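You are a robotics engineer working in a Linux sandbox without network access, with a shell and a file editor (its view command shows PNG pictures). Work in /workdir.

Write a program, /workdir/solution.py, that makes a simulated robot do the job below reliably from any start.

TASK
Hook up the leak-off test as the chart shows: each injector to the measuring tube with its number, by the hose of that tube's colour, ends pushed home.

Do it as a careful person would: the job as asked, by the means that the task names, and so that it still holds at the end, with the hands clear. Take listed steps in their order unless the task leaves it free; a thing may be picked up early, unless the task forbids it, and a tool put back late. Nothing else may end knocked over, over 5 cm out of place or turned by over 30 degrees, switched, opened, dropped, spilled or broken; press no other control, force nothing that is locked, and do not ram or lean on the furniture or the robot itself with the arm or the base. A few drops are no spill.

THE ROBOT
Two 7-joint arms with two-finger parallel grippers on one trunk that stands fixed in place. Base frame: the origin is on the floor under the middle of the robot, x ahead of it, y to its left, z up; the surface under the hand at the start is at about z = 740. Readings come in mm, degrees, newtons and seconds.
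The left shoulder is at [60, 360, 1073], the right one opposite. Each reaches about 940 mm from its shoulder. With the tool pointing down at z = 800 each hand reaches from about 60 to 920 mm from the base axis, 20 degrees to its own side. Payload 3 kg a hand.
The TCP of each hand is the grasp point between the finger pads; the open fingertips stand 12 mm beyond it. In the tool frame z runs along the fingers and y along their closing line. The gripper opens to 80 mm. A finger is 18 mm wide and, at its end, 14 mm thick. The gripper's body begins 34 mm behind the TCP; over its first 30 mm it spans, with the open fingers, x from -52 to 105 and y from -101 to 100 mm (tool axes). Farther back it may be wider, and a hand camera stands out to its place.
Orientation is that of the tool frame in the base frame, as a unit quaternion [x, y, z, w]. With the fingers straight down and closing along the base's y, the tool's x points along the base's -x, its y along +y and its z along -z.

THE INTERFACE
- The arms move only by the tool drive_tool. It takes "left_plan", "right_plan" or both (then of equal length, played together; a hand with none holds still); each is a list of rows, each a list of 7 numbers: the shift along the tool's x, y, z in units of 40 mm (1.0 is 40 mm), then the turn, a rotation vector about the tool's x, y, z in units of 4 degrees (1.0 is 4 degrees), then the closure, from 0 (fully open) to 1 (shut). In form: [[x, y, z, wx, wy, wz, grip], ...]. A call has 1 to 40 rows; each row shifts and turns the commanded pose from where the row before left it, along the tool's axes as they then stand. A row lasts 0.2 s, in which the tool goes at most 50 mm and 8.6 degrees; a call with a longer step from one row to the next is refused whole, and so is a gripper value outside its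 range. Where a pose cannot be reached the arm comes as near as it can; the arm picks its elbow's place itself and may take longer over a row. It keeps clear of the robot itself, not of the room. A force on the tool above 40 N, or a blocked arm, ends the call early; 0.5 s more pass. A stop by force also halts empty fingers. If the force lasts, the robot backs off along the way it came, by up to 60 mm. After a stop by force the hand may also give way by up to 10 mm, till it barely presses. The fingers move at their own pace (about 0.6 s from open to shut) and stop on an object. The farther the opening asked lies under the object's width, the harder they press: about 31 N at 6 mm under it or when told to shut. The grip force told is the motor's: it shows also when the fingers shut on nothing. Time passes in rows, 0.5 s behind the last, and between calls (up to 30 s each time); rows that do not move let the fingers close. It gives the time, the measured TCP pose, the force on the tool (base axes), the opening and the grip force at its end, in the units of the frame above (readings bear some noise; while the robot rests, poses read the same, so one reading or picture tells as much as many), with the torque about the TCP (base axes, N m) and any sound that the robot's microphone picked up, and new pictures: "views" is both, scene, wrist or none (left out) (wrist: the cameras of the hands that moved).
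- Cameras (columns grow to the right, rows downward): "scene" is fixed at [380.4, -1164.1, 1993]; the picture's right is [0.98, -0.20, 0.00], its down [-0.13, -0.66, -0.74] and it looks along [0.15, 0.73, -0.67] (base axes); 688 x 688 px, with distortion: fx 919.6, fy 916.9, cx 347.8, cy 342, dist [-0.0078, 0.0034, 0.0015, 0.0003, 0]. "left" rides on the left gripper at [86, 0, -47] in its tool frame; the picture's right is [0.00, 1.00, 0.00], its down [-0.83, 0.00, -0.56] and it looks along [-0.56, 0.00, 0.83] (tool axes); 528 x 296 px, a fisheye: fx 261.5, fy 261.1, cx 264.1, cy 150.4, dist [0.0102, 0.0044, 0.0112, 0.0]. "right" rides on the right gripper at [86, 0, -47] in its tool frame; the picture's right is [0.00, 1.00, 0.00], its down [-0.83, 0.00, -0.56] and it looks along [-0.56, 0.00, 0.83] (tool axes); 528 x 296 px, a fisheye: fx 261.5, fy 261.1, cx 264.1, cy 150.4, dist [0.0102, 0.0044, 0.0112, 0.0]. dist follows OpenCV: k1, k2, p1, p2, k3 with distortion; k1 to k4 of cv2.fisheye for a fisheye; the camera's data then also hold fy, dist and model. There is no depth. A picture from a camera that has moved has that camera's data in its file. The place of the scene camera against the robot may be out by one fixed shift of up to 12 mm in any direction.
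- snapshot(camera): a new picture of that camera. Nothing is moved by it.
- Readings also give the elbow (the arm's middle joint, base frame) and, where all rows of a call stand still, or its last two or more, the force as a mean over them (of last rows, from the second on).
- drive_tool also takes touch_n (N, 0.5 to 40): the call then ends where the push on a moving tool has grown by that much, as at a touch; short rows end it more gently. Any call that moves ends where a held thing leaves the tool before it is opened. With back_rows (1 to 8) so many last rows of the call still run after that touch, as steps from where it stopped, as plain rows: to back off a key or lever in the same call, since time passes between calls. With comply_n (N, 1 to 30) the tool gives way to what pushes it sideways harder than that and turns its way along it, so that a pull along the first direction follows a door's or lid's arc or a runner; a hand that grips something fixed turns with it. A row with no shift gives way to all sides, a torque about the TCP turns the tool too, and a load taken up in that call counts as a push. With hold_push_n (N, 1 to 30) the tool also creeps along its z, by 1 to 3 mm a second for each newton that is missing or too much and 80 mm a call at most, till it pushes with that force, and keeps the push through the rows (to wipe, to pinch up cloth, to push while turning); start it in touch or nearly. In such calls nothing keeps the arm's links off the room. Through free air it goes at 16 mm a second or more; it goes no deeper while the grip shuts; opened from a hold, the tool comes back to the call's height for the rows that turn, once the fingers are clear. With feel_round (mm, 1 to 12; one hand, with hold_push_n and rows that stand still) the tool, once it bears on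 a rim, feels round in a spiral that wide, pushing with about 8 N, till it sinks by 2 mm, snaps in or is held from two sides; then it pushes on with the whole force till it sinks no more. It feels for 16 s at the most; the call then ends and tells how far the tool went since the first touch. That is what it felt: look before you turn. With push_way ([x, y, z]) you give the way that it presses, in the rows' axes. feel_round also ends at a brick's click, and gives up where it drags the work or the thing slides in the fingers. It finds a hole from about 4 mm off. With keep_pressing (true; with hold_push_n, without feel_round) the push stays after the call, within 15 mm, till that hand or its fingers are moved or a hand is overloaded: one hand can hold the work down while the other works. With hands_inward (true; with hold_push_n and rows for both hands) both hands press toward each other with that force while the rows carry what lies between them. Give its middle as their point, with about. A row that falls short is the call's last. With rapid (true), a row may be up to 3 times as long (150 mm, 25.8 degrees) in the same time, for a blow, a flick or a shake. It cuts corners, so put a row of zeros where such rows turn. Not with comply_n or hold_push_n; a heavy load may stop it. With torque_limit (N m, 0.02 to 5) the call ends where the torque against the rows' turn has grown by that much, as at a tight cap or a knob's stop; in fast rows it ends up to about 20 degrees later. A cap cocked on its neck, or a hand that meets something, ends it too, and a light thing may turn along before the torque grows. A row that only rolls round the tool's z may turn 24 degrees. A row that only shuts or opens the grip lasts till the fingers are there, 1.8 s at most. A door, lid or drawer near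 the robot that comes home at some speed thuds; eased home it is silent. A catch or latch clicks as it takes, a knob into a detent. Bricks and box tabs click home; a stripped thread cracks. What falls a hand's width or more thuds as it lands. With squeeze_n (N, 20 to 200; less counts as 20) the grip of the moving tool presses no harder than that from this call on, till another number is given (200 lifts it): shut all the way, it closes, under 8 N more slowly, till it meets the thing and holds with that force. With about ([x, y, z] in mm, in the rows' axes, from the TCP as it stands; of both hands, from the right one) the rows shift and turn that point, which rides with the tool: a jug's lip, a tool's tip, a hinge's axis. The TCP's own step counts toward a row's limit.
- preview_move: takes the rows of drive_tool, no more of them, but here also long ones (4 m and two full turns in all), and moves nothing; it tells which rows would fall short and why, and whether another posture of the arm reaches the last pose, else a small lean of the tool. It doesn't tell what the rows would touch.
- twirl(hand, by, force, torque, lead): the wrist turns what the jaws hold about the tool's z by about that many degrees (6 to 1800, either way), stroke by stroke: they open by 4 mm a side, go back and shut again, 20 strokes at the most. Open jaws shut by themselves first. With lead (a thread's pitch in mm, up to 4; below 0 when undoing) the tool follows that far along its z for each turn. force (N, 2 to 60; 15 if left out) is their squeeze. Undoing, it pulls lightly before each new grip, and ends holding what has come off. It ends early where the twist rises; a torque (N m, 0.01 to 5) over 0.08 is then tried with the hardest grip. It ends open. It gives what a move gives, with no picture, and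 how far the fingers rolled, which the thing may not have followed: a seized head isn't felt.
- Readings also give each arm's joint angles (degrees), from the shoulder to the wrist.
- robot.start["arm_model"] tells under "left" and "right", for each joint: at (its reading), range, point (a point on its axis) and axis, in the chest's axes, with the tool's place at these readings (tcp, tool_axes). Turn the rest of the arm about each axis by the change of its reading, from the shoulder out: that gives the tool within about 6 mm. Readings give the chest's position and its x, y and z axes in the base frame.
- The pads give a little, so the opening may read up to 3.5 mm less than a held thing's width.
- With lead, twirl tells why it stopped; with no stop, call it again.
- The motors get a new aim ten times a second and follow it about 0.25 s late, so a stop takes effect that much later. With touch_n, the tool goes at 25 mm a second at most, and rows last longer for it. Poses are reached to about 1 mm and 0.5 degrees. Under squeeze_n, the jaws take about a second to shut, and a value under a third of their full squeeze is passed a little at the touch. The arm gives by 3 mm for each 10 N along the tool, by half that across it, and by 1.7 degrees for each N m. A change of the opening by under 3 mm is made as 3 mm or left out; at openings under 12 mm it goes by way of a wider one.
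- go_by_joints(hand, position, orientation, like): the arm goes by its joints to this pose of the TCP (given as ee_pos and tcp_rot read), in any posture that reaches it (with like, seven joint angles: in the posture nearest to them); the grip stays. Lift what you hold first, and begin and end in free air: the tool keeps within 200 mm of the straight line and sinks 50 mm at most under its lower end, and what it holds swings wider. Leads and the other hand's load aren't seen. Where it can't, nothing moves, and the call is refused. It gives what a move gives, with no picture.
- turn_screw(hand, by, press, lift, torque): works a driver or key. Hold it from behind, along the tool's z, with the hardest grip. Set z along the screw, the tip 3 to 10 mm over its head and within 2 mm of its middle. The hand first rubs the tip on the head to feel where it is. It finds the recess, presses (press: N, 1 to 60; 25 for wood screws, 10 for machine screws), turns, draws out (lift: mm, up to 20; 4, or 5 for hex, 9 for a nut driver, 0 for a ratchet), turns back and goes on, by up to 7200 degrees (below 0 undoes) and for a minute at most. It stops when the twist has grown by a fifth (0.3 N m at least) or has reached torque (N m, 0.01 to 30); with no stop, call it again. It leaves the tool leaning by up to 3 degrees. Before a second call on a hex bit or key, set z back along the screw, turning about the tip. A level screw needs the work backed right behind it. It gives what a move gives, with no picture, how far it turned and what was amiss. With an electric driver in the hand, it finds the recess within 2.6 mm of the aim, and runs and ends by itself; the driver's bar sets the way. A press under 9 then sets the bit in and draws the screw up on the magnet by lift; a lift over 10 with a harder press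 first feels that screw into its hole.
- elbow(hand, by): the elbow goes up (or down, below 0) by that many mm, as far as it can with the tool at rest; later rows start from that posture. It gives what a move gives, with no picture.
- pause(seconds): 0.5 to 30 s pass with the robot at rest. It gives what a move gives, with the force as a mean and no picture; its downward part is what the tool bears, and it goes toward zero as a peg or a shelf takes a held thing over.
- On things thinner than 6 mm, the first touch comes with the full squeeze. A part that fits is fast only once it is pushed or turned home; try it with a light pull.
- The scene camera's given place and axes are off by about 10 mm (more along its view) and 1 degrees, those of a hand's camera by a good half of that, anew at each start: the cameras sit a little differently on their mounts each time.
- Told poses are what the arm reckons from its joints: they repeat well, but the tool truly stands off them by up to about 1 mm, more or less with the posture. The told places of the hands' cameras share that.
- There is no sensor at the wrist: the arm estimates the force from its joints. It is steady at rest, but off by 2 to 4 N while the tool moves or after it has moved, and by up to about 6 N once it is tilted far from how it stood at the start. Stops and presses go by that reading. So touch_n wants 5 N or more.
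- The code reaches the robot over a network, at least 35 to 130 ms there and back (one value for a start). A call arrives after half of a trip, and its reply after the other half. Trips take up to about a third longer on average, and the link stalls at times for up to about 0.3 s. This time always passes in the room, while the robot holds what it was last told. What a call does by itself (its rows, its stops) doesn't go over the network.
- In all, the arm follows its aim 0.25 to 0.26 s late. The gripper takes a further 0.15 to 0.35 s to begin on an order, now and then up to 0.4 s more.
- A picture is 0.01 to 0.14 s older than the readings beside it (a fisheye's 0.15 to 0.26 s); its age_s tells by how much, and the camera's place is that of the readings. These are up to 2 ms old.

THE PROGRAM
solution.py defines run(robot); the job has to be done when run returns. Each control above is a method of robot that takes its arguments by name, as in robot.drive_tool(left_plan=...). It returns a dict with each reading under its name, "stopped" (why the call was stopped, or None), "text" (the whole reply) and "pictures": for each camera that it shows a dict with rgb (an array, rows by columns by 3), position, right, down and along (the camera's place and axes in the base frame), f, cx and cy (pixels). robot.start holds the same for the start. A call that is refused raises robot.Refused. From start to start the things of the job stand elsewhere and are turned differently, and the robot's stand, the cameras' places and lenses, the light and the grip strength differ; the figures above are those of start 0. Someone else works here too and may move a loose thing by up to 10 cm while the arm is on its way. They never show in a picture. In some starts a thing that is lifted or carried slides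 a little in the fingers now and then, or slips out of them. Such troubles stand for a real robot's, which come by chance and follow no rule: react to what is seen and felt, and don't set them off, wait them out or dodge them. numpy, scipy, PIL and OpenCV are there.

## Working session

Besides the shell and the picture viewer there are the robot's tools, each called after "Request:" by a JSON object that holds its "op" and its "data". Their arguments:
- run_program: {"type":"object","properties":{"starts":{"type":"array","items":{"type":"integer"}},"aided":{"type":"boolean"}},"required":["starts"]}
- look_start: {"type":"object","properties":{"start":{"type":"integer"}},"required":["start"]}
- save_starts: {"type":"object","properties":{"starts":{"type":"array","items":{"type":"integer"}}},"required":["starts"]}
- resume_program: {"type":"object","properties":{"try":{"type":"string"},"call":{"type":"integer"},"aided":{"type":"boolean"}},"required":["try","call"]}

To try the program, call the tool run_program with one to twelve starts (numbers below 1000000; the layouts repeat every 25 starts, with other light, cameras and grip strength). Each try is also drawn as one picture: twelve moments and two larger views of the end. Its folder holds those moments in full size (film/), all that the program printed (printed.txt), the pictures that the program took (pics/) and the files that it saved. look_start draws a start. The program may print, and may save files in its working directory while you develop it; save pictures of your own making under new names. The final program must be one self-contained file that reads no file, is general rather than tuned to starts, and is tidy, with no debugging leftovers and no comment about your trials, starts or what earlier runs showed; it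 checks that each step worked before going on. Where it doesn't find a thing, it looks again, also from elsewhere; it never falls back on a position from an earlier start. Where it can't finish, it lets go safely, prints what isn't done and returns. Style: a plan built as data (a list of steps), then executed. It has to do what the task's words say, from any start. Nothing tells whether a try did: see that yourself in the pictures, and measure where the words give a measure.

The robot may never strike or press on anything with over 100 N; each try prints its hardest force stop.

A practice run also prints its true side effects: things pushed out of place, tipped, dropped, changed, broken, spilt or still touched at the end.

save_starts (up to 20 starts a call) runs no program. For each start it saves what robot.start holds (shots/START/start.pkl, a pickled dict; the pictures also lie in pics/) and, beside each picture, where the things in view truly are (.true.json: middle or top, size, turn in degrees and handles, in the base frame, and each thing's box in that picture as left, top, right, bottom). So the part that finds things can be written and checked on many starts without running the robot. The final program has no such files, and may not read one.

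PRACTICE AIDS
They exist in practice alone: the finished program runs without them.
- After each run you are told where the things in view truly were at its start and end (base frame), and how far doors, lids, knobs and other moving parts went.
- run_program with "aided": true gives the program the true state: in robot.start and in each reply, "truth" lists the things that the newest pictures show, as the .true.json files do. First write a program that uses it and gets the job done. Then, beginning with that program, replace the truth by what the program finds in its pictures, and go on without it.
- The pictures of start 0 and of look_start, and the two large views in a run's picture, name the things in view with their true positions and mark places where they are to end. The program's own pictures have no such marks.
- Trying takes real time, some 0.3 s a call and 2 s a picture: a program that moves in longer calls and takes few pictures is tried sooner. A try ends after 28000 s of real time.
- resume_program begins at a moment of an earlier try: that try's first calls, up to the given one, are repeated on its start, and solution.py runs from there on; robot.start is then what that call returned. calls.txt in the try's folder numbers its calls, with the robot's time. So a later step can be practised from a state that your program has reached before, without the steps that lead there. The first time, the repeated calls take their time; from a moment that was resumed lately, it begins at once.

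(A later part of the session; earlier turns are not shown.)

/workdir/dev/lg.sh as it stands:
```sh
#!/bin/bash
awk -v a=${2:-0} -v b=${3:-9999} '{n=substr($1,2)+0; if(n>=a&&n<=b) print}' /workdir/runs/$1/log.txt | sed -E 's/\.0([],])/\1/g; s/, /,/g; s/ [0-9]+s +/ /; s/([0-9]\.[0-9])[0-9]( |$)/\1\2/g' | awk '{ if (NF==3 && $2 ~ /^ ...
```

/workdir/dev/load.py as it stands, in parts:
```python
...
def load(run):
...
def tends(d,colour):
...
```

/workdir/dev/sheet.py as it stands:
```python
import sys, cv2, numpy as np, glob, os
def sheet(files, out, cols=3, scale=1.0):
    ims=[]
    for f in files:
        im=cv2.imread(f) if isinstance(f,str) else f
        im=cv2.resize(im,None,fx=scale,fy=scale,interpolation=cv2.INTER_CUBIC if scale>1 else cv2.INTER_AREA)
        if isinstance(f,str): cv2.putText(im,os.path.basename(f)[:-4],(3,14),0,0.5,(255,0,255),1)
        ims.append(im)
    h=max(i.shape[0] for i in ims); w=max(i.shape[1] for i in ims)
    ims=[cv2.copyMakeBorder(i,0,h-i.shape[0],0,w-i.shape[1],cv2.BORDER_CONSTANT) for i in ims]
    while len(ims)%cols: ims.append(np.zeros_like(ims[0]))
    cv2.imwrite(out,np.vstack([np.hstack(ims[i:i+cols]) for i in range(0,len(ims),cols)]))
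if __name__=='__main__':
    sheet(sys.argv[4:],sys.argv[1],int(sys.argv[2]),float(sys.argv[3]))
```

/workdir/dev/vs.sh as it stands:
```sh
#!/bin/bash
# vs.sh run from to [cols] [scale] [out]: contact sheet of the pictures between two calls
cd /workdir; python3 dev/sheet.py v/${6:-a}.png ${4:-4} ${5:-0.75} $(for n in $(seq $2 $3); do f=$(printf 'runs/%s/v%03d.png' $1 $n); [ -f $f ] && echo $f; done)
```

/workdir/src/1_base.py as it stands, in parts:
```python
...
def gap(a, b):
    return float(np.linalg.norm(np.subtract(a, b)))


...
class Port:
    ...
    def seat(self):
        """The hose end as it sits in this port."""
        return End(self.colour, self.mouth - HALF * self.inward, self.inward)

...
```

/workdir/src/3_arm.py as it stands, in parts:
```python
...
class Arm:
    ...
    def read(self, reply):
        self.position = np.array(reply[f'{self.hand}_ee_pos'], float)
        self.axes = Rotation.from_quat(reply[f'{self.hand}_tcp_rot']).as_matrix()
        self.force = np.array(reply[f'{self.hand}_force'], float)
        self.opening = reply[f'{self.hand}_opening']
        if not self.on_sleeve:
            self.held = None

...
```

```bash
cd /workdir && cat dev/t14.py && python3 - <<'E'
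import sys; sys.path.insert(0,'dev')
exec(open('dev/load.py').read())
for s in (0,3,9,13,16,22):
    get,job=load(f'runs/014_start{s}')
    seen={}
    for n,d in get.V.items():
        for t in d['truth'] or []:
            if t['name'].endswith('hose end'):
                for p in job.ports.values():
                    e=np.array(t['centre'])-p.seat.centre
                    if np.linalg.norm(e)<6 and d['opening']>20: seen.setdefault((p.kind,p.number),[]).append(e)
    print(s,{k[0][0]+str(k[1]):np.round(np.median(v,axis=0),1).tolist() for k,v in seen.items()})
print(get.V[max(get.V)]['truth'])
E
```

```text
exec(open('/workdir/dev/load.py').read())
import sys
for run in sys.argv[1:]:
    get,job=load('runs/'+run); L=open(f'runs/{run}/log.txt').read().split('\n'); last={}
    for i,l in enumerate(L):
        m=re.match(r'#(\d+) \S+\s+took (.) P.*End\((.) \[(.*?)\] \[(.*?)\] s(\S+)\)',l)
        if m:
            n=int(m[1]); col=[c for c in COLOURS if c[0]==m[3]][0]; d=get.V[max(k for k in get.V if k<n)]
            c,a,t=min(tends(d,col),key=lambda e:gap(e[0],d['position']))
            hc=np.array(eval(m[4])); ha=np.array(eval(m[5]))/100
            last[m[2]]=(hc,np.degrees(np.arctan2(ha[2],ha[0])),(c-d['position'])@d['axes'],None if a is None else a@d['axes'],t,col,m[6])
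        m=re.match(r'#(\d+) \S+ plug (\w+) (\d)',l)
        if m: kind,num=m[2],int(m[3])
        if 'unplug' in l: last.pop('R',None)
        m=re.match(r'#(\d+) \S+\s+true held',l)
        if m:
            d=get.V[int(m[1])]; h=d['hand'][0].upper()
            if h not in last: continue
            hc,ang,tc,ta,t0,col,sc=last[h]; port=job.ports[kind,num]
            c,a,t=min(tends(d,col),key=lambda e:gap(e[0],d['position']))
            B=np.array([[.766,0,.643],[0,1,0],[-.643,0,.766]])
            now=(c-d['position'])@d['axes']; an=None if a is None else a@d['axes']
            f=lambda a:'  ? ' if a is None else f'{np.degrees(np.arctan2(a[2],a[0])):4.0f}'
            res=[x for x in L[i+1:i+30] if 'seated' in x or 'XX' in x][:1]
            print(run[9:],kind[0],num,'fit',(B@hc).round(1),f'{ang:.0f}',sc,'| pre',(B@(tc-hc)).round(1),f(ta),'lat',None if ta is None else round(np.degrees(ta[1])),'| port',(B@(now-hc)).round(1),f(an),t,'OK' if res and 'seated' in res[0] else 'fail')
0 {'t1': [-1.0, -0.2, -0.8], 't2': [-2.1, -0.2, 0.2]}
3 {'t1': [-0.6, 0.3, 0.6], 't3': [0.7, 0.3, -0.4]}
9 {'t1': [-0.1, -0.6, 0.4], 't3': [-0.6, -0.6, 1.9], 't4': [-0.6, -0.6, 0.9]}
13 {'t1': [-0.6, -0.5, -0.6], 'i1': [0.6, -0.0, 0.9], 't2': [0.3, -0.5, 0.4], 't3': [0.3, -0.5, 0.4], 't4': [-0.8, -0.5, -0.6]}
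16 {'t1': [-0.4, -0.1, -0.1], 't2': [-0.2, -0.1, -0.1], 'i2': [-1.1, 0.6, 1.2], 't4': [0.2, 0.9, -0.1], 'i4': [-0.5, -0.4, 0.2]}
22 {'t1': [-0.2, 0.1, -0.4], 'i1': [-0.9, -0.5, 0.9], 't2': [-0.3, 0.1, -0.4], 'i2': [-0.8, 0.5, -0.1], 't3': [-0.3, 0.1, -0.4], 'i3': [-0.6, 0.5, 0.9]}
[{'name': 'red hose', 'centre': [751.0, 100.0, 831.0], 'corners': [[723.0, 165.0, 777.0], [729.0, 29.0, 851.0], [760.0, 33.0, 874.0], [802.0, 145.0, 917.0]], 'top_z': 934.0}, {'name': 'red hose end', 'centre': [781.0, 33.0, 875.0], 'size': [14.0, 14.0, 46.0], 'yaw': 90.0, 'tilt': 91, 'foot_top_z': [865.0, 884.0]}, {'name': 'red hose end', 'centre': [800.0, 147.0, 879.0], 'size': [14.0, 14.0, 46.0], 'yaw': 46.0, 'tilt': 2, 'foot_top_z': [855.0, 902.0]}, {'name': 'blue hose', 'centre': [731.0, 100.0, 827.0], 'corners': [[708.0, 150.0, 771.0], [708.0, -3.0, 808.0], [760.0, -9.0, 875.0], [800.0, 213.0, 899.0]], 'top_z': 927.0}, {'name': 'blue hose end', 'centre': [781.0, -9.0, 875.0], 'size': [14.0, 14.0, 46.0], 'yaw': 90.0, 'tilt': 90, 'foot_top_z': [866.0, 884.0]}, {'name': 'blue hose end', 'centre': [800.0, 213.0, 878.0], 'size': [14.0, 14.0, 46.0], 'yaw': 31.0, 'tilt': 0, 'foot_top_z': [856.0, 901.0]}, {'name': 'yellow hose', 'centre': [726.0, 112.0, 845.0], 'corners': [[795.0, 277.0, 922.0], [726.0, -49.0, 853.0], [760.0, -51.0, 874.0], [799.0, 279.0, 899.0]], 'top_z': 927.0}, {'name': 'yellow hose end', 'centre': [781.0, -51.0, 875.0], 'size': [14.0, 14.0, 46.0], 'yaw': 89.0, 'tilt': 91, 'foot_top_z': [865.0, 884.0]}, {'name': 'yellow hose end', 'centre': [800.0, 278.0, 879.0], 'size': [14.0, 14.0, 46.0], 'yaw': 14.0, 'tilt': 2, 'foot_top_z': [855.0, 902.0]}, {'name': 'green hose', 'centre': [749.0, -107.0, 743.0], 'corners': [[745.0, 30.0, 747.0], [704.0, 2.0, 747.0], [751.0, -221.0, 742.0],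 [782.0, -212.0, 742.0]], 'top_z': 747.0}, {'name': 'green hose end', 'centre': [692.0, 19.0, 747.0], 'size': [14.0, 14.0, 46.0], 'yaw': -152.0, 'tilt': 90, 'foot_top_z': [740.0, 754.0]}, {'name': 'green hose end', 'centre': [734.0, 47.0, 747.0], 'size': [14.0, 14.0, 46.0], 'yaw': 39.0, 'tilt': 90, 'foot_top_z': [740.0, 754.0]}]
```

```bash
cd /workdir && cat > dev/t15.py <<'E'
exec(open('/workdir/dev/load.py').read())
import sys
# true plug position/tilt against the port line just before the push, and the probe results
for run in sys.argv[1:]:
    get,job=load('runs/'+run); L=open(f'runs/{run}/log.txt').read().split('\n')
    for i,l in enumerate(L):
        m=re.match(r'#(\d+) \S+ plug (\w+) (\d)',l)
        if m: kind,num=m[2],int(m[3])
        m=re.match(r'#(\d+) \S+\s+true held',l)
        if m:
            d=get.V[int(m[1])]; port=job.ports[kind,num]
            c,a,t=min(tends(d,port.colour),key=lambda e:gap(e[0],d['position']))
            y=d['axes'][:,1]; up=np.cross(y,port.inward); B=np.array([port.inward,up,y])
            e=B@(c-(port.seat.centre-45*port.inward)); ang=None if a is None else np.degrees((B@a)[1:]).round().astype(int).tolist()
            pr=[]
            for x in L[i+1:i+40]:
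                mm=re.match(r'#\d+ \S+\s+(-?[\d.]+) (-?[\d.]+)$',x)
                if mm: pr.append(f'{float(mm[1]):.1f}/{float(mm[2]):.0f}')
                if 'seated' in x or 'XX' in x: pr.append('OK' if 'seated' in x else 'XX'); break
            print(run[9:],kind[0]+str(num),'along,up,y',e.round(1).tolist(),ang,t,' '.join(pr))
E
python3 dev/t15.py 014_start{0,3,9,13,16,22}
```

```text
0 t1 along,up,y [-2.0, -2.8, -0.9] [0, 0] 92 6.7/7 4.0/13 0.6/16 -0.9/26 OK
0 i1 along,up,y [1.2, -0.2, -0.5] None 4 10.1/12 7.9/6 10.5/13 10.4/11 10.6/11 XX
0 t2 along,up,y [-1.1, -0.8, -0.9] [0, 3] 89 6.7/7 4.4/15 0.9/17 OK
0 i2 along,up,y [1.2, -3.0, -0.6] [-2, -2] 1 8.0/7 8.8/8 10.2/12 10.2/11 9.9/9 XX
3 t1 along,up,y [-2.6, -1.4, -1.2] [3, 0] 91 6.7/7 3.4/10 -0.2/14 -1.8/19 OK
3 i1 along,up,y [0.4, 0.4, -0.4] None 1 8.0/6 8.5/8 9.7/9 9.8/9 9.8/8 XX
3 t1 along,up,y [0.4, -2.4, -1.1] [3, 0] 94 7.2/11 5.5/18 3.2/23 1.8/31 OK
3 i1 along,up,y [7.4, 0.4, -0.4] None 10 17.0/20 XX
3 t3 along,up,y [-1.3, -1.4, 0.9] [3, 0] 92 5.7/6 4.1/14 1.4/18 -1.4/23 OK
3 i3 along,up,y [-1.6, 0.6, 2.2] [4, 0] 3 8.4/8 9.6/12 9.0/10 9.6/9 8.4/6 XX
9 t1 along,up,y [0.4, 1.9, -1.4] [3, 0] 92 8.7/15 10.1/18 10.1/19 7.6/8 5.6/16 3.0/18 0.9/24 OK
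9 i1 along,up,y [0.8, -3.0, 1.8] [4, 0] 3 10.1/10 8.2/6 10.3/9 10.6/11 9.4/8 XX
9 t1 along,up,y [1.4, -2.1, -0.4] [0, 3] 89 10.6/17 6.9/11 5.7/19 4.7/27 0.2/28 OK
9 i1 along,up,y [5.8, -1.6, 1.8] None 8 10.3/14 11.7/14 15.7/19 15.3/21 11.3/11 XX
9 t1 along,up,y [0.4, 0.9, -1.4] [5, 0] 96 8.0/11 9.6/20 9.4/20 6.5/8 5.1/16 4.3/23 4.0/35 XX
9 t3 along,up,y [1.4, 0.9, -0.4] [-3, 3] 86 9.0/16 7.0/12 5.9/18 3.0/21 1.6/30 OK
9 i3 along,up,y [1.8, -0.3, 0.4] [0, 0] 1 8.5/11 10.8/11 9.9/13 10.7/16 8.8/7 XX
9 t3 along,up,y [0.4, 1.9, -1.4] [11, 0] 102 9.4/19 9.4/17 7.5/10 6.3/21 4.7/28 3.8/38 XX
9 t4 along,up,y [1.4, -2.1, -2.4] [-5, 0] 84 12.0/2 11.0/4 11.9/5 12.0/4 12.0/4 XX
9 t4 along,up,y [1.4, -0.1, -0.4] [0, 0] 89 9.1/15 6.4/11 5.1/18 0.8/18 OK
9 i4 along,up,y [-0.2, -1.1, -0.2] [4, 0] 7 9.1/12 10.4/13 8.1/10 10.3/13 10.2/12 XX
9 t4 along,up,y [0.4, 1.9, -0.4] [3, 0] 90 7.2/12 4.2/14 0.3/17 OK
9 i4 along,up,y [5.8, 1.1, 0.5] [-4, 0] 3 11.5/14 11.9/15 16.1/3 15.6/21 15.3/21 XX
13 t1 along,up,y [-2.6, -6.6, 1.4] [3, 0] 92 7.8/7 6.9/13 4.1/15 2.9/22 1.6/30 -0.2/37 XX
13 t1 along,up,y [-1.6, -0.6, 1.4] [0, 0] 91 7.1/9 3.9/14 -0.0/15 OK
13 i1 along,up,y [-1.9, 2.4, -1.0] None 2 6.6/6 4.5/8 4.0/12 3.0/17 -1.2/18 OK
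13 t2 along,up,y [-2.7, 0.4, 1.4] [0, 3] 90 5.5/5 3.3/14 1.8/20 -2.1/21 OK
13 i2 along,up,y [-0.9, 0.9, -0.9] [2, 2] 2 8.2/6 9.3/10 8.0/6 9.8/9 8.6/8 XX
13 t3 along,up,y [-3.7, 0.4, 0.4] [0, -3] 90 6.1/6 3.8/13 0.7/15 -1.3/21 OK
13 i3 along,up,y [-1.9, 2.1, -0.7] [8, 0] 7 9.2/9 8.9/10 6.9/4 5.8/9 4.9/14 4.1/18 3.6/24 3.2/30 XX
13 t4 along,up,y [1.2, -0.6, -0.6] [5, 0] 94 7.0/9 4.3/13 1.8/17 -0.2/25 OK
13 i4 along,up,y [0.1, 1.2, 0.2] [2, -2] 0 7.8/6 9.6/11 8.8/11 9.3/11 8.6/8 XX
16 t1 along,up,y [2.6, -0.1, 1.3] [3, 2] 92 6.8/11 5.4/20 1.1/18 OK
16 i1 along,up,y [-0.2, 2.4, -1.6] [2, -2] 1 7.7/7 9.5/10 8.3/11 9.4/9 9.2/10 XX
16 t2 along,up,y [0.8, -2.1, -0.7] [3, 0] 92 6.4/4 5.3/11 0.7/13 OK
16 i2 along,up,y [-0.2, -1.0, -2.5] [-4, 0] 4 8.7/9 7.3/7 6.2/12 5.0/17 2.2/19 1.2/25 OK
16 t3 along,up,y [1.0, -2.1, -1.7] [11, 0] 101 8.4/12 9.7/22 6.8/8 6.3/19 4.9/27 4.1/36 XX
16 t4 along,up,y [2.2, 0.9, 0.3] [8, 0] 97 7.0/5 4.9/12 3.7/19 2.8/28 -1.5/29 -4.8/34 OK
16 i4 along,up,y [-1.2, 0.1, -3.5] [0, 0] 0 7.7/8 5.2/11 4.0/17 -0.0/16 OK
22 t1 along,up,y [0.8, 1.6, 0.8] [3, 3] 92 6.6/11 5.4/19 1.2/18 OK
22 i1 along,up,y [0.1, 2.4, -1.7] None 3 7.6/5 5.8/10 4.4/15 0.2/16 OK
22 t2 along,up,y [2.7, 1.6, 0.8] [0, 0] 90 7.6/11 6.0/17 2.2/18 OK
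22 i2 along,up,y [-1.9, 2.3, -3.0] [-2, -2] 1 7.1/4 5.7/8 4.8/15 2.6/18 -0.3/20 OK
22 t3 along,up,y [2.7, 2.6, 0.8] [0, -3] 88 7.9/12 11.4/1 7.7/11 5.9/17 1.8/16 OK
22 i3 along,up,y [0.1, 0.8, 1.3] [-4, 0] 2 7.5/6 5.6/12 4.5/16 0.5/15 OK
```

```bash
cd /workdir && dev/vs.sh 014_start9 55 112 3 1.0 && cat dev/sheet.py | head -30
```

```text
import sys, cv2, numpy as np, glob, os
def sheet(files, out, cols=3, scale=1.0):
    ims=[]
    for f in files:
        im=cv2.imread(f) if isinstance(f,str) else f
        im=cv2.resize(im,None,fx=scale,fy=scale,interpolation=cv2.INTER_CUBIC if scale>1 else cv2.INTER_AREA)
        if isinstance(f,str): cv2.putText(im,os.path.basename(f)[:-4],(3,14),0,0.5,(255,0,255),1)
        ims.append(im)
    h=max(i.shape[0] for i in ims); w=max(i.shape[1] for i in ims)
    ims=[cv2.copyMakeBorder(i,0,h-i.shape[0],0,w-i.shape[1],cv2.BORDER_CONSTANT) for i in ims]
    while len(ims)%cols: ims.append(np.zeros_like(ims[0]))
    cv2.imwrite(out,np.vstack([np.hstack(ims[i:i+cols]) for i in range(0,len(ims),cols)]))
if __name__=='__main__':
    sheet(sys.argv[4:],sys.argv[1],int(sys.argv[2]),float(sys.argv[3]))
```

View /workdir/v/a.png

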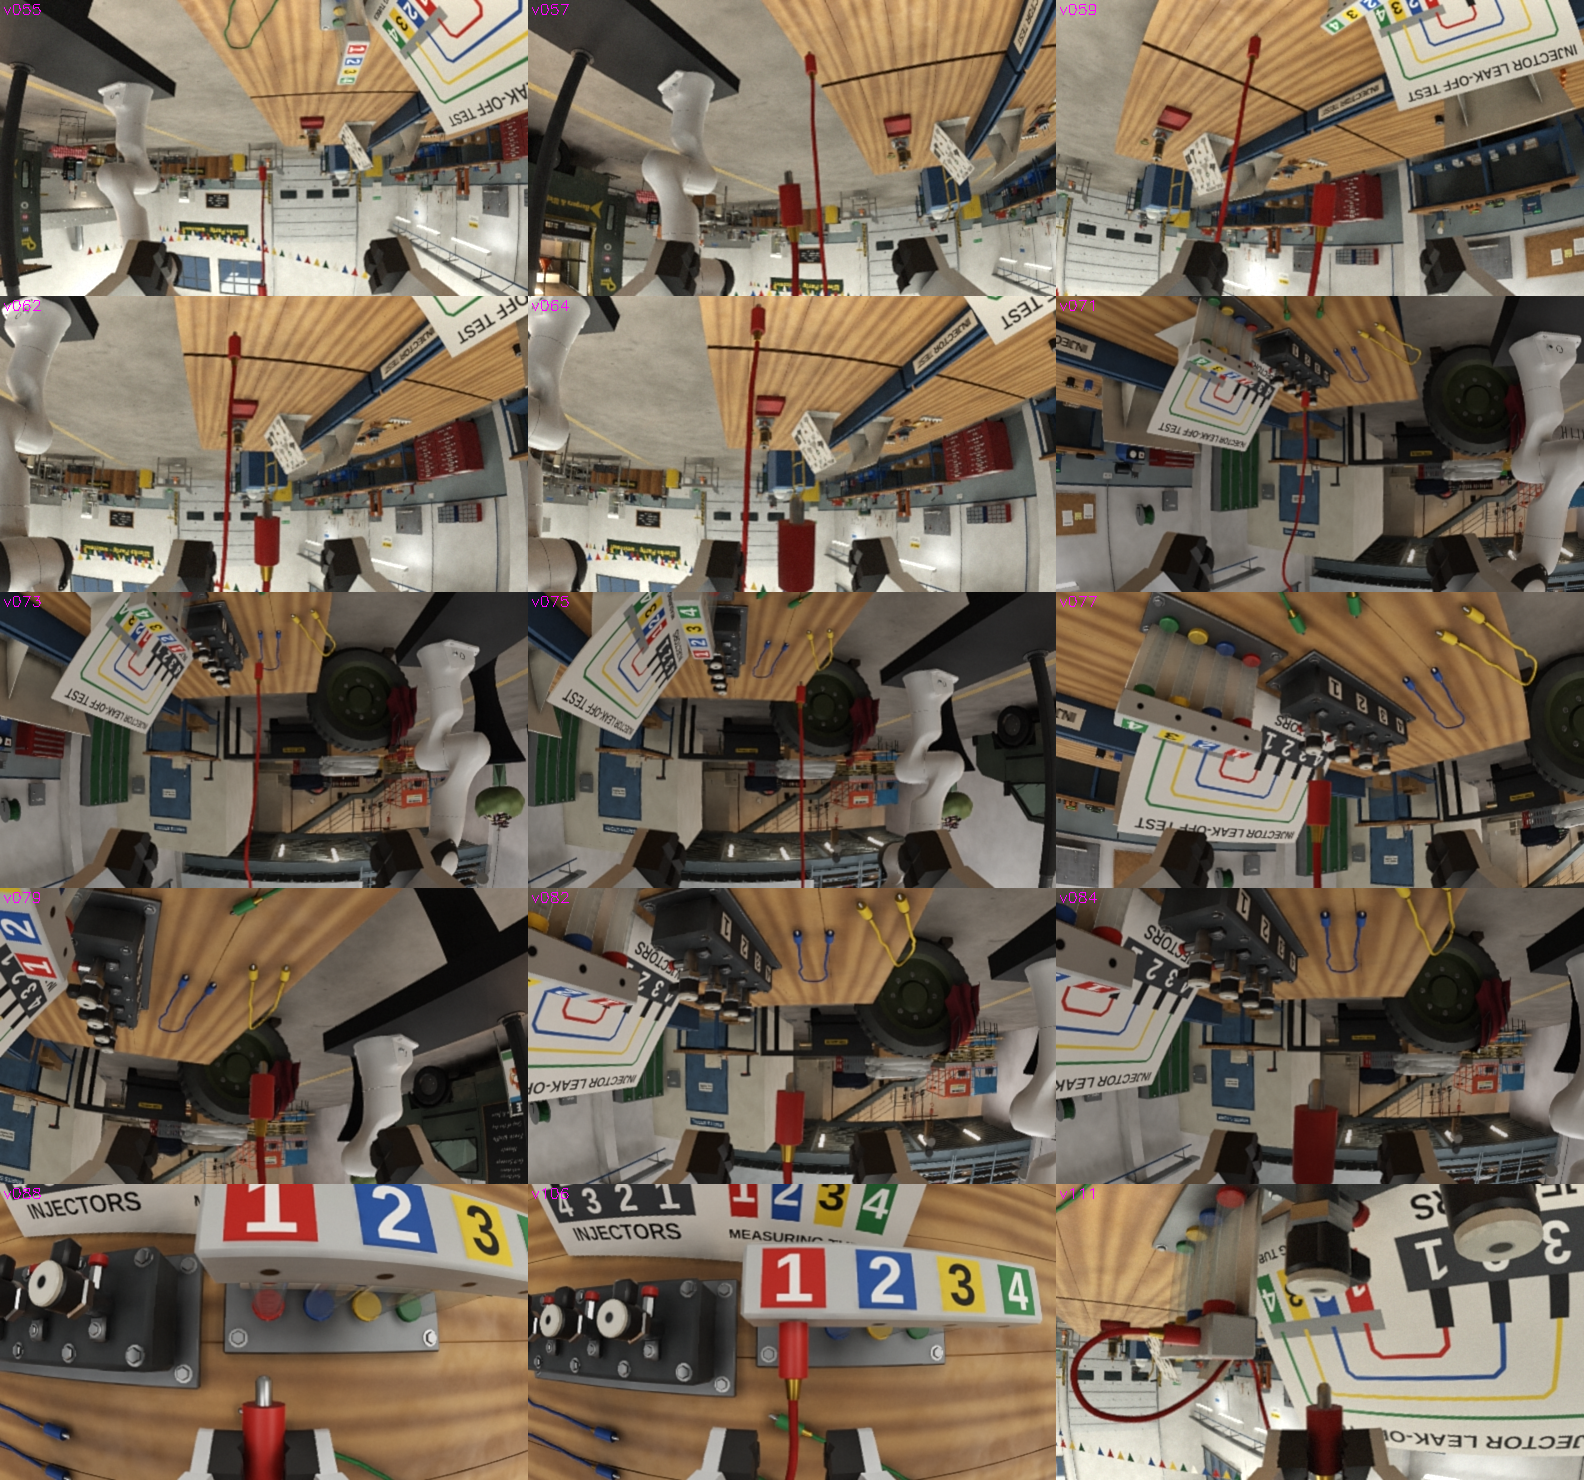

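```bash
cd /workdir && python3 dev/t14.py 014_start{0,3,9,13,16,22} | sed -E 's/ +/ /g; s/\[ /[/g'
```

```text
0 t 1 fit [4.9 0. 6. ] 41 0.90 | pre [-0.2 -1.3 0.8] ? lat None | port [-1.7 -0.4 1.8] 40 92 OK
0 i 1 fit [5.5 0. 5.8] 40 1.00 | pre [0.8 1.1 0.2] 43 lat 3 | port [1.2 -0.2 0.2] ? 4 fail
0 t 2 fit [6. 0. 6.4] 40 0.84 | pre [-0.1 -1. -1. ] ? lat None | port [-0.5 0.2 -0.1] 40 89 OK
0 i 2 fit [4.7 0. 5.9] 40 0.76 | pre [0.7 0.2 1.3] 38 lat 1 | port [0.2 -0.5 1.7] 42 1 fail
3 t 1 fit [5. 0. 5.6] 40 1.00 | pre [-0.9 -1.6 1. ] ? lat None | port [-1.4 -0.1 0.6] 37 91 OK
3 i 1 fit [5.1 0. 5.3] 40 0.82 | pre [0.6 1.1 -1.2] 41 lat 3 | port [0.4 0.8 0.4] ? 1 fail
3 i 1 fit [5.6 0. 7. ] 40 0.84 | pre [1.4 2.6 -1. ] 42 lat 30 | port [8.1 1.2 1.3] ? 10 fail
3 t 3 fit [3. 0. 6.9] 42 0.97 | pre [-0.8 0.7 0. ] ? lat None | port [-1.2 -0.3 -0.2] 39 92 OK
3 i 3 fit [7.2 0. 6.2] 40 0.71 | pre [0.9 0.4 -1.6] 37 lat 7 | port [0.5 1.8 -0.8] 36 3 fail
9 t 1 fit [6.8 0. 5.3] 41 0.81 | pre [0.4 -1.1 0.9] ? lat None | port [0.5 -0.7 -0.8] 38 92 OK
9 i 1 fit [5.7 0. 5.8] 41 0.81 | pre [-0.7 0.2 0.1] 40 lat 2 | port [0.7 1. 2.2] 37 3 fail
9 i 1 fit [5.4 0. 6.2] 38 0.87 | pre [0.4 -0.1 -0. ] 30 lat 39 | port [6.8 1.4 0.9] ? 8 fail
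9 t 3 fit [4.4 0. 6.3] 38 0.59 | pre [0.8 -1.2 -0.5] ? lat None | port [1.1 -0.4 -1.1] 42 86 OK
9 i 3 fit [3.7 0. 6.3] 40 0.69 | pre [0.4 1.9 0.5] 39 lat 5 | port [1. 1.2 0.6] 40 1 fail
9 t 4 fit [3.7 0. 5.1] 37 0.82 | pre [2.1 -4. 2.8] ? lat None | port [3.4 -0.8 1.9] 42 84 fail
9 t 4 fit [6.7 0. 5.9] 41 0.55 | pre [0.4 -1.2 1.9] ? lat None | port [1. -0.1 0.6] 41 89 OK
9 i 4 fit [5. 0. 5.8] 41 0.61 | pre [-0.6 1.4 0.7] 41 lat 1 | port [0.2 1.1 1.8] 37 7 fail
9 i 4 fit [5.5 0. 6.1] 41 0.98 | pre [0.9 4.3 0.1] ? lat None | port [6.6 1.6 0.7] 46 3 fail
13 t 1 fit [4.6 0. 7.2] 42 1.00 | pre [-1.8 -0.8 3.7] 40 lat -15 | port [-2.4 0. 6. ] 39 92 fail
13 t 1 fit [7. 0. 7.7] 41 0.99 | pre [-0.6 -1.2 0.2] 39 lat -18 | port [-1. -0.1 1.5] 41 91 OK
13 i 1 fit [4. 0. 5.7] 41 0.98 | pre [0.2 0.1 -0.2] ? lat None | port [-1.9 -0.7 -1.1] ? 2 OK
13 t 2 fit [7.8 0. 7.4] 40 0.73 | pre [-1.8 -0.5 -1. ] ? lat None | port [-1.7 -0. 0.4] 40 90 OK
13 i 2 fit [6.2 0. 6.6] 41 0.77 | pre [-0.2 1.9 -0.2] 39 lat -5 | port [0.5 0.4 0.1] 39 2 fail
13 t 3 fit [7. 0. 8.] 38 0.85 | pre [-1. -2.5 -0. ] 37 lat -3 | port [-1.5 -0.4 0.6] 38 90 OK
13 i 3 fit [7.6 0. 7.6] 43 0.69 | pre [0.6 3. -0.9] ? lat None | port [-0.2 -0. 0. ] 35 7 fail
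13 t 4 fit [5.4 0. 6. ] 48 1.00 | pre [-0.9 -1.4 0.2] 45 lat -8 | port [-0.3 0.5 -0.1] 42 94 OK
13 i 4 fit [4.8 0. 6.4] 41 0.91 | pre [0. -0.5 -0.4] ? lat None | port [0.1 -0.4 -0.5] 39 0 fail
16 t 1 fit [5.4 0. 6.6] 41 1.00 | pre [-0.8 -1.2 0.2] 38 lat -5 | port [1.2 0.4 -0.3] 37 92 OK
16 i 1 fit [4.8 0. 5.5] 40 0.99 | pre [-0.2 1.5 -0.7] ? lat None | port [-0.2 0.2 -1.4] 38 1 fail
16 t 2 fit [3.5 0. 6.3] 43 0.71 | pre [-0.5 -0.4 0. ] 40 lat -2 | port [0.3 -0.3 -0. ] 40 92 OK
16 i 2 fit [5.8 0. 5.3] 36 0.57 | pre [-0.7 3.4 0.1] ? lat None | port [0.4 0.4 0.3] 40 4 OK
16 t 3 fit [3.8 0. 6.2] 42 0.53 | pre [0.8 -0.9 0.3] ? lat None | port [0.8 -0.8 -1.3] 31 101 fail
16 t 4 fit [6.6 0. 6.6] 40 0.84 | pre [0. -1.1 1. ] 36 lat -1 | port [1.2 0.1 0.4] 32 97 OK
16 i 4 fit [7.3 0. 4.7] 42 0.97 | pre [-0.4 3.8 -0.6] ? lat None | port [-0.1 0.5 -0.1] 42 0 OK
22 t 1 fit [6. 0. 6.4] 41 1.00 | pre [0.1 0.3 -0.9] ? lat None | port [0.5 0.2 -0.6] 38 92 OK
22 i 1 fit [6.5 0. 5.9] 40 0.76 | pre [-0.5 0.7 -1. ] ? lat None | port [0.1 0.6 -1.1] ? 3 OK
22 t 2 fit [6.8 0. 7.2] 41 0.96 | pre [1. -0.1 0.7] 43 lat -1 | port [1.8 0.9 -0.2] 42 90 OK
22 i 2 fit [7.9 0. 6.6] 38 0.77 | pre [-0.5 3.5 -0.9] ? lat None | port [-0.9 -0.2 -0.3] 40 1 OK
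22 t 3 fit [7. 0. 7.1] 41 0.90 | pre [1.2 -0. -1. ] 40 lat 2 | port [1.9 0.3 -1.1] 41 88 OK
22 i 3 fit [4.9 0. 6.9] 40 0.80 | pre [0.3 -1.7 -0.6] ? lat None | port [0.4 0.1 -0.3] 44 2 OK
```

```bash
cd /workdir && grep -h '!!' runs/014_*/log.txt | grep -v "out of reach" | cut -c1-330 | sed -E 's/^#[0-9]+ [0-9]+s +//' | sort | uniq -c | sort -rn | head -20; grep -n "12.0[0-9] [0-9]" -B3 runs/014_start9/log.txt | head -20 | cut -c1-300; grep -n "thud" -B4 -A3 runs/014_*/log.txt | cut -c1-200
```

```text
     12 !! R ['heard: pop']
      7 !! L ['heard: thud']
      4 !! R ['heard: thud']
      4 !! R ["stopped in row 7 (right hand): the force on the tool changed by as much as was asked; the commanded pose now lies on the row's line, as far along as the tool got"]
      1 !! R ['stopped in row 6 (right hand): the force on the tool passed its limit at 40 N (the readings are from after the stop) (hand on the other arm); the commanded pose is now the measured one']
      1 !! R ['heard: thud, thud']
      1 !! R ["stopped in row 8 (right hand): the force on the tool changed by as much as was asked; the commanded pose now lies on the row's line, as far along as the tool got"]
      1 !! R ["stopped in row 6 (right hand): the force on the tool changed by as much as was asked; the commanded pose now lies on the row's line, as far along as the tool got"]
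      1 !! L ["stopped in row 8 (left hand): the force on the tool changed by as much as was asked; the commanded pose now lies on the row's line, as far along as the tool got"]
154-#657 1047s plug tube 4
155-#660 1055s    true held [1.0, -0.8, 10.0] tilt 84
156-#662 1059s    !! R ["stopped in row 8 (right hand): the force on the tool changed by as much as was asked; the commanded pose now lies on the row's line, as far along as the tool got"]
157:#662 1059s      12.00 2.20
--
160-#668 1067s    !! R ["stopped in row 7 (right hand): the force on the tool changed by as much as was asked; the commanded pose now lies on the row's line, as far along as the tool got"]
161-#668 1067s      11.90 4.70
162-#671 1071s    !! R ["stopped in row 7 (right hand): the force on the tool changed by as much as was asked; the commanded pose now lies on the row's line, as far along as the tool got"]
163:#671 1071s      12.00 4.10
164-#674 1075s    !! R ["stopped in row 7 (right hand): the force on the tool changed by as much as was asked; the commanded pose now lies on the row's line, as far along as the tool got"]
165:#674 1075s      12.00 4.40
runs/014_start0/log.txt-60-#310 507s   XX plug the end did not snap into injector 2
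runs/014_start0/log.txt-61-#310 507s unplug t2
runs/014_start0/log.txt-62-#315 519s      shut R P([725, -110, 882] 180 -40) z 880.80 F [-1.4, -0.8, 2.5] o 12.90
runs/014_start0/log.txt-63-#316 523s    !! R ['heard: pop']
runs/014_start0/log.txt:64:#318 531s    !! L ['heard: thud']
runs/014_start0/log.txt-65-#330 546s   XX spot_end no dangling end of the blue hose is seen
runs/014_start0/log.txt-66-#342 562s   XX spot_end no dangling end of the blue hose is seen
runs/014_start0/log.txt-67-#354 580s   XX spot_end no dangling end of the blue hose is seen
--
runs/014_start13/log.txt-15-#95 142s      2.86 22.21
runs/014_start13/log.txt-16-#96 143s      1.56 29.91
runs/014_start13/log.txt-17-#97 144s      -0.24 37.41
runs/014_start13/log.txt-18-#98 148s   XX plug the end did not snap into tube 1
runs/014_start13/log.txt:19:#100 155s    !! R ['heard: thud, thud']
runs/014_start13/log.txt-20-#108 164s   -> spot_end End(r [649.0, 55.5, 1027.6] [12, -1, -99] s0.86)
runs/014_start13/log.txt-21-#114 175s   XX take the dangling red end was missed
runs/014_start13/log.txt-22-#123 187s   -> spot_end End(r [628.3, -10.6, 938.4] [33, 36, -87] s0.94)
--
runs/014_start13/log.txt-63-#268 424s   XX plug the end did not snap into injector 2
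runs/014_start13/log.txt-64-#268 424s unplug t2
runs/014_start13/log.txt-65-#273 436s      shut R P([776, -156, 879] 180 -40) z 879.70 F [0.1, -3.6, -1.3] o 13.00
runs/014_start13/log.txt-66-#274 440s    !! R ['heard: pop']
runs/014_start13/log.txt:67:#276 448s    !! L ['heard: thud']
runs/014_start13/log.txt-68-#288 463s   XX spot_end no dangling end of the blue hose is seen
runs/014_start13/log.txt-69-#300 479s   XX spot_end no dangling end of the blue hose is seen
runs/014_start13/log.txt-70-#312 495s   XX spot_end no dangling end of the blue hose is seen
--
runs/014_start13/log.txt-101-#433 695s unplug t3
runs/014_start13/log.txt-102-#438 706s      shut R P([777, -200, 880] 180 -40) z 879.80 F [0.6, -1.1, -0.7] o 13.00
runs/014_start13/log.txt-103-#439 710s    !! R ['heard: pop']
runs/014_start13/log.txt-104-#440 717s      drive L P([615, 70, 1350] -80 28) err [-3.9, 2.8, 1.3] F [-1.5, -0.1, -1.2] o 12.80 [28, 6, -9, 77, 25, 84, -60]
runs/014_start13/log.txt:105:#442 719s    !! L ['heard: thud']
runs/014_start13/log.txt-106-#450 729s   -> spot_end End(y [616.4, -20.1, 952.5] [-22, -48, -85] s0.91)
runs/014_start13/log.txt-107-#458 741s   XX take the dangling yellow end was missed
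runs/014_start13/log.txt-108-#467 752s   -> spot_end End(y [616.0, -19.4, 952.2] [-17, -58, -80] s0.94)
--
runs/014_start13/log.txt-139-#623 1001s   XX plug the end did not snap into injector 4
runs/014_start13/log.txt-140-#623 1001s unplug t4
runs/014_start13/log.txt-141-#628 1012s      shut R P([774, -244, 881] 180 -40) z 880.70 F [-0.6, -1.2, -0.1] o 13.00
runs/014_start13/log.txt-142-#629 1016s    !! R ['heard: pop']
runs/014_start13/log.txt:143:#631 1024s    !! L ['heard: thud']
runs/014_start13/log.txt-144-#643 1039s   XX spot_end no dangling end of the green hose is seen
runs/014_start13/log.txt-145-#655 1054s   XX spot_end no dangling end of the green hose is seen
runs/014_start13/log.txt-146-#667 1070s   XX spot_end no dangling end of the green hose is seen
--
runs/014_start16/log.txt-2-#32 42s pick red
runs/014_start16/log.txt-3-#35 45s   -> best_hold [-43.62 R P([598, -212, 753] 128 0) Pc(z742 s0.98 c0.00)]
runs/014_start16/log.txt-4-#42 57s   -> best_hold [-42.88 R P([595, -213, 753] 128 0) Pc(z742 s1.00 c0.00)]
runs/014_start16/log.txt-5-#46 64s      shut R P([595, -213, 753] 128 0) z 752.00 F [1.5, -0.1, -0.6] o 3.30
runs/014_start16/log.txt:6:#47 72s    !! R ['heard: thud']
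runs/014_start16/log.txt-7-#55 82s   -> spot_end End(r [601.4, -102.3, 1023.5] [-10, 14, -99] s0.90)
runs/014_start16/log.txt-8-#65 94s    took L P([603, -88, 1033] -80 48) End(r [0.2, 0.0, 7.3] [77, 0, 64] s0.99) 13.00 true [0.9, 0.6, 6.7]
runs/014_start16/log.txt-9-#75 111s   -> spot_end End(r [604.9, -20.8, 960.8] [7, -2, -100] s0.99)
--
runs/014_start16/log.txt-24-#117 180s   XX plug the end did not snap into injector 1
runs/014_start16/log.txt-25-#117 180s unplug t1
runs/014_start16/log.txt-26-#122 192s      shut R P([724, -116, 882] 180 -40) z 880.40 F [-1.2, -2.6, -0.7] o 13.00
runs/014_start16/log.txt-27-#123 196s    !! R ['heard: pop']
runs/014_start16/log.txt:28:#125 203s    !! L ['heard: thud']
runs/014_start16/log.txt-29-#137 219s   XX spot_end no dangling end of the red hose is seen
runs/014_start16/log.txt-30-#149 235s   XX spot_end no dangling end of the red hose is seen
runs/014_start16/log.txt-31-#161 252s   XX spot_end no dangling end of the red hose is seen
--
runs/014_start16/log.txt-73-#354 560s      6.31 18.68
runs/014_start16/log.txt-74-#355 561s      4.91 26.88
runs/014_start16/log.txt-75-#356 562s      4.11 35.68
runs/014_start16/log.txt-76-#357 566s   XX plug the end did not snap into tube 3
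runs/014_start16/log.txt:77:#359 573s    !! R ['heard: thud']
runs/014_start16/log.txt-78-#360 575s      drive R P([597, -220, 1350] 80 28) err [0.6, -2.7, -4.2] F [-0.2, 0.9, 1.5] o 60.30 [100, 15, -109, 86, 43, 96, -83]
runs/014_start16/log.txt-79-#372 589s   XX spot_end no dangling end of the yellow hose is seen
runs/014_start16/log.txt-80-#380 600s   -> spot_end End(y [572.1, 6.1, 957.1] [29, 63, -72] s0.81)
--
runs/014_start3/log.txt-147-#370 608s   XX plug the end did not snap into injector 3
runs/014_start3/log.txt-148-#370 608s unplug t3
runs/014_start3/log.txt-149-#375 619s      shut R P([774, -250, 882] 180 -40) z 880.50 F [1.2, 0.2, -0.2] o 12.90
runs/014_start3/log.txt-150-#376 623s    !! R ['heard: pop']
runs/014_start3/log.txt:151:#378 631s    !! L ['heard: thud']
runs/014_start3/log.txt-152-#390 646s   XX spot_end no dangling end of the yellow hose is seen
runs/014_start3/log.txt-153-#398 657s   -> spot_end End(y [622.2, -2.4, 945.9] [-11, -62, -77] s0.95)
runs/014_start3/log.txt-154-#408 671s    took L P([621, 9, 952] -80 76) End(y [0.7, -0.0, 7.9] [80, 0, 60] s0.70) 12.60 true [3.2, 0.9, 13.3]
--
runs/014_start9/log.txt-123-#507 802s   XX plug the end did not snap into injector 3
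runs/014_start9/log.txt-124-#507 802s unplug t3
runs/014_start9/log.txt-125-#512 814s      shut R P([725, -50, 880] 180 -40) z 880.10 F [-2.1, -2.8, -0.7] o 13.20
runs/014_start9/log.txt-126-#513 818s    !! R ['heard: pop']
runs/014_start9/log.txt:127:#515 825s    !! L ['heard: thud']
runs/014_start9/log.txt-128-#523 835s   -> spot_end End(y [614.6, 16.2, 946.2] [-21, -57, -80] s0.82)
runs/014_start9/log.txt-129-#531 847s   XX take the dangling yellow end was missed
runs/014_start9/log.txt-130-#540 860s   -> spot_end End(y [612.2, 7.9, 945.5] [-24, -47, -85] s0.94)
--
runs/014_start9/log.txt-137-#562 897s      6.35 20.90
runs/014_start9/log.txt-138-#563 898s      4.65 27.80
runs/014_start9/log.txt-139-#564 899s      3.75 38.10
runs/014_start9/log.txt-140-#565 903s   XX plug the end did not snap into tube 3
runs/014_start9/log.txt:141:#567 910s    !! R ['heard: thud']
runs/014_start9/log.txt-142-#579 924s   XX spot_end no dangling end of the yellow hose is seen
runs/014_start9/log.txt-143-#587 934s   -> spot_end End(y [577.0, -2.3, 949.0] [48, 44, -76] s0.83)
runs/014_start9/log.txt-144-#597 949s   XX take the dangling yellow end was missed
--
runs/014_start9/log.txt-163-#671 1071s      12.00 4.10
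runs/014_start9/log.txt-164-#674 1075s    !! R ["stopped in row 7 (right hand): the force on the tool changed by as much as was asked; the commanded pose now lies on the row's line, as far along as th
runs/014_start9/log.txt-165-#674 1075s      12.00 4.40
runs/014_start9/log.txt-166-#676 1079s   XX plug the end did not snap into tube 4
runs/014_start9/log.txt:167:#678 1086s    !! R ['heard: thud']
runs/014_start9/log.txt-168-#686 1096s   -> spot_end End(g [621.1, 30.5, 953.0] [-9, 12, -99] s0.60)
runs/014_start9/log.txt-169-#692 1105s   XX take the dangling green end was missed
runs/014_start9/log.txt-170-#701 1117s   -> spot_end End(g [591.4, 15.6, 951.5] [-10, -20, -97] s0.81)
```

```bash
cd /workdir && for s in 0 3 9 13 16 22; do echo "== $s"; dev/lg.sh 014_start$s 0 999 110 | grep -E "pick|spot_end|took|XX take |unplug|shut . .* o [0-4]\.|let_go|XX plug" | awk '/ pick /{p=1} /unplug|XX plug|let_go/{p=0} p' | sed -E 's/ -> spot_end//; s/the dangling//; s/ F \[.*//; s/End\(.* true.*//' | awk '{printf "%s | ", $0} END{print ""}' | sed 's/| #\([0-9]*\) pick/\n#\1 pick/g' | cut -c1-520; done
```

```text
== 0
#32 pick red | #46 shut R P([504,-253,753] 75 0) z 752.8 | #55 End(r [612.5,13.5,1214.1] [-2,48,-88] s0.94) | #65 took L P([611,17,1219] -80 42)  | #75 End(r [600.3,8.7,962.9] [-7,-32,-95] s0.98) | #85 took R P([598,1,970] 80 54)  
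#222 pick blue | #238 shut L P([640,377,751] -82 0) z 752.8 | #247 End(b [594,83.7,1052.9] [-2,-8,-100] s0.96) | #257 took R P([592,78,1061] 65 47)  | #267 End(b [608,18.1,959] [12,-50,-86] s0.70) | #278 took L P([602,18,964] -80 44)  
#384 pick yellow | #399 shut L P([544,239,753] -82 0) z 752.8 | #408 End(y [611.4,-15.8,1233] [-4,-31,-95] s0.52) | #418 took R P([611,-18,1234] 80 21)  | #428 End(y [603.1,-9.5,973] [0,-64,-76] s0.93) | #438 took L P([600,3,975] -80 76)  | 
== 3
#30 pick red | #44 shut R P([558,-319,753] 75 0) z 752.4 | #53 End(r [627.9,9.2,1219] [-2,56,-83] s0.76) | #63 took L P([626,15,1225] -80 45)  | #73 End(r [619.1,8.7,962.4] [2,-1,-100] s0.98) | #83 took R P([617,1,969] 80 53)  
#184 pick blue | #197 XX pick a hand did not get where it was sent 
#197 pick blue | #205 XX pick a hand did not get where it was sent 
#205 pick blue | #213 XX pick a hand did not get where it was sent 
#213 pick blue | #221 XX pick a hand did not get where it was sent 
#221 pick blue | #229 XX pick a hand did not get where it was sent 
#229 pick blue | #237 XX pick a hand did not get where it was sent 
#238 pick yellow | #249 shut L P([555,155,753] -68 0) z 752.3 | #258 End(y [610.3,104.9,1023.9] [-4,-3,-100] s0.87) | #264 XX take  yellow end was missed | #273 End(y [609.9,107.8,950.3] [5,2,-100] s0.95) | #283 took R P([605,98,957] 65 50)  | #293 End(y [592.7,-58.2,918.2] [4,-7,-100] s0.81) | #299 XX take  yellow end was missed | #308 End(y [621.7,8.3,945.3] [14,-28,-95] s0.89) | #318 XX take  yellow end was missed | #327 End(y [622.5,6,943.5] [11,-31,-94] s0.89) | #337 took L P([623,13,952] -95 50)  | 
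== 9
#32 pick red | #46 shut R P([496,-101,752] 82 0) z 752.6 | #55 End(r [610.3,16,1251.7] [-13,69,-72] s0.63) | #65 took L P([609,22,1256] -80 41)  | #75 End(r [596.8,6.4,960.9] [-5,8,-100] s0.96) | #85 took R P([595,1,970] 80 52)  
#280 pick blue | #295 shut L P([601,454,750] -90 0) z 752.5 | #304 End(b [611.8,-14.3,1249.1] [-10,-46,-88] s0.90) | #314 XX take  blue end was missed | #323 End(b [611.9,-15.5,1248.3] [-13,-49,-86] s0.91) | #333 XX take  blue end was missed | #342 End(b [612,-14,1250.1] [-9,-43,-90] s0.86) | #346 XX take a hand did not get where it was sent | #354 End(b [611.5,-14.4,1248.8] [-12,-47,-87] s0.91) | #364 XX take  blue end was missed | #373 End(b [612.2,-13.2,1249.5] [-9,-42,-90] s0.87) | #383 XX take  blue end was mi
#402 pick yellow | #417 shut L P([477,331,752] -75 0) z 752.7 | #426 End(y [603.9,87.3,1025.7] [6,-2,-100] s0.88) | #432 XX take  yellow end was missed | #441 End(y [592.8,88.6,1024.9] [1,-13,-99] s0.88) | #451 took R P([589,83,1034] 65 50)  | #461 End(y [610.3,15.9,947.5] [13,8,-99] s0.95) | #471 took L P([611,21,955] -80 38)  
#602 pick green | #618 shut R P([498,-145,754] 82 0) z 752.9 | #627 End(g [604.6,9.5,1210.2] [-6,51,-86] s0.88) | #637 took L P([602,16,1216] -65 47)  | #647 End(g [592.1,4.8,962.5] [-9,-19,-98] s0.86) | #657 took R P([591,0,972] 80 48)  | 
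== 13
#32 pick red | #46 shut R P([660,-166,753] 45 0) z 752.7 | #55 End(r [610.4,-100.8,1075.1] [-15,-13,-98] s0.62) | #65 took L P([608,-89,1072] -80 90)  | #75 End(r [626.8,-8.2,942.1] [27,-33,-91] s0.84) | #85 took R P([627,-16,952] 80 23)  
#166 pick blue | #177 shut L P([679,301,751] -75 0) z 753.0 | #186 End(b [619,113.4,1013.5] [19,-2,-98] s0.85) | #192 XX take  blue end was missed | #201 End(b [619.8,97.1,1015] [9,-12,-99] s0.89) | #211 took R P([617,89,1024] 65 45)  | #225 End(b [645.5,11.8,957.9] [-12,-61,-78] s0.54) | #235 took L P([641,15,963] -80 50)  
#329 pick yellow | #344 shut L P([726,350,750] -82 0) z 752.8 | #353 End(y [624.7,-2.9,1176.1] [5,10,-99] s0.89) | #363 XX take  yellow end was missed | #372 End(y [624.5,-3.6,1176.5] [2,1,-100] s0.93) | #382 took R P([623,-9,1181] 65 51)  | #392 End(y [613.4,-4.5,953.1] [15,-43,-89] s0.93) | #402 took L P([610,5,961] -80 55)  
#514 pick green | #530 shut R P([518,-247,753] 60 0) z 752.8 | #539 End(g [609.8,-104.3,1034.6] [0,11,-99] s0.96) | #549 took L P([607,-90,1042] -65 49)  | #559 End(g [629,-21.7,954.4] [11,-35,-93] s0.87) | #571 XX take  green end was missed | #580 End(g [628.3,-12,951.5] [12,-27,-95] s0.79) | #590 took R P([626,-16,958] 65 40)  | 
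== 16
#32 pick red | #46 shut R P([595,-213,753] 128 0) z 752.0 | #55 End(r [601.4,-102.3,1023.5] [-10,14,-99] s0.90) | #65 took L P([603,-88,1033] -80 48)  | #75 End(r [604.9,-20.8,960.8] [7,-2,-100] s0.99) | #85 took R P([602,-27,968] 80 41)  
#190 pick blue | #205 shut L P([629,329,752] -90 0) z 752.8 | #214 End(b [608,-12.6,1264.5] [-15,-52,-84] s0.78) | #224 took R P([604,-20,1267] 80 39)  | #234 End(b [596.2,-11.3,954.4] [13,-64,-76] s0.55) | #244 took L P([596,-7,962] -80 51)  
#280 pick yellow | #291 shut L P([491,157,753] -60 0) z 753.0 | #304 XX spot_end no dangling end of the yellow hose is seen | #312 End(y [594,104.3,967.2] [1,-22,-97] s0.87) | #322 took R P([590,99,971] 80 58)  | #332 End(y [613.4,18.4,938.9] [14,-26,-96] s0.91) | #342 took L P([613,24,947] -80 41)  
#433 pick green | #449 shut R P([494,-231,752] 15 0) z 752.3 | #458 End(g [604.7,-90.5,1046.9] [-2,7,-100] s0.89) | #468 took L P([606,-78,1054] -80 46)  | #478 End(g [583,-18.2,959.3] [-5,-37,-93] s0.80) | #488 took R P([581,-22,966] 80 44)  | 
== 22
#32 pick red | #46 shut L P([630,59,753] -82 0) z 752.9 | #55 End(r [618.3,9.4,950] [-8,29,-95] s0.52) | #65 took R P([620,13,956] 80 54)  | #79 XX spot_end no dangling end of the red hose is seen | #87 End(r [616,-30.8,951.2] [17,-34,-93] s0.66) | #97 took L P([614,-12,960] -80 73)  
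#129 pick blue | #140 shut L P([564,464,753] -75 0) z 752.9 | #149 End(b [627,-7.6,1201.9] [9,11,-99] s0.67) | #159 took R P([626,-13,1207] 80 44)  | #173 End(b [614.3,-7.9,967.1] [6,-69,-72] s0.60) | #183 took L P([615,-4,974] -80 52)  
#216 pick yellow | #227 shut L P([701,502,751] -82 0) z 752.5 | #229 XX pick a hand did not get where it was sent | #237 End(y [628.6,-4.3,1181.8] [4,16,-99] s0.84) | #247 took R P([628,-9,1187] 80 44)  | #257 End(y [616.4,-11.2,958.4] [10,-44,-89] s0.95) | #265 XX take  yellow end was missed | #274 End(y [616.1,-18.3,955.7] [8,-47,-88] s0.94) | #284 took L P([614,-12,964] -65 48)  
#322 pick green | #330 XX pick a hand did not get where it was sent 
#330 pick green | #338 XX pick a hand did not get where it was sent 
#338 pick green | #346 XX pick a hand did not get where it was sent 
#346 pick green | #354 XX pick a hand did not get where it was sent 
#354 pick green | #362 XX pick a hand did not get where it was sent 
#362 pick green | #370 XX pick a hand did not get where it was sent | 
```

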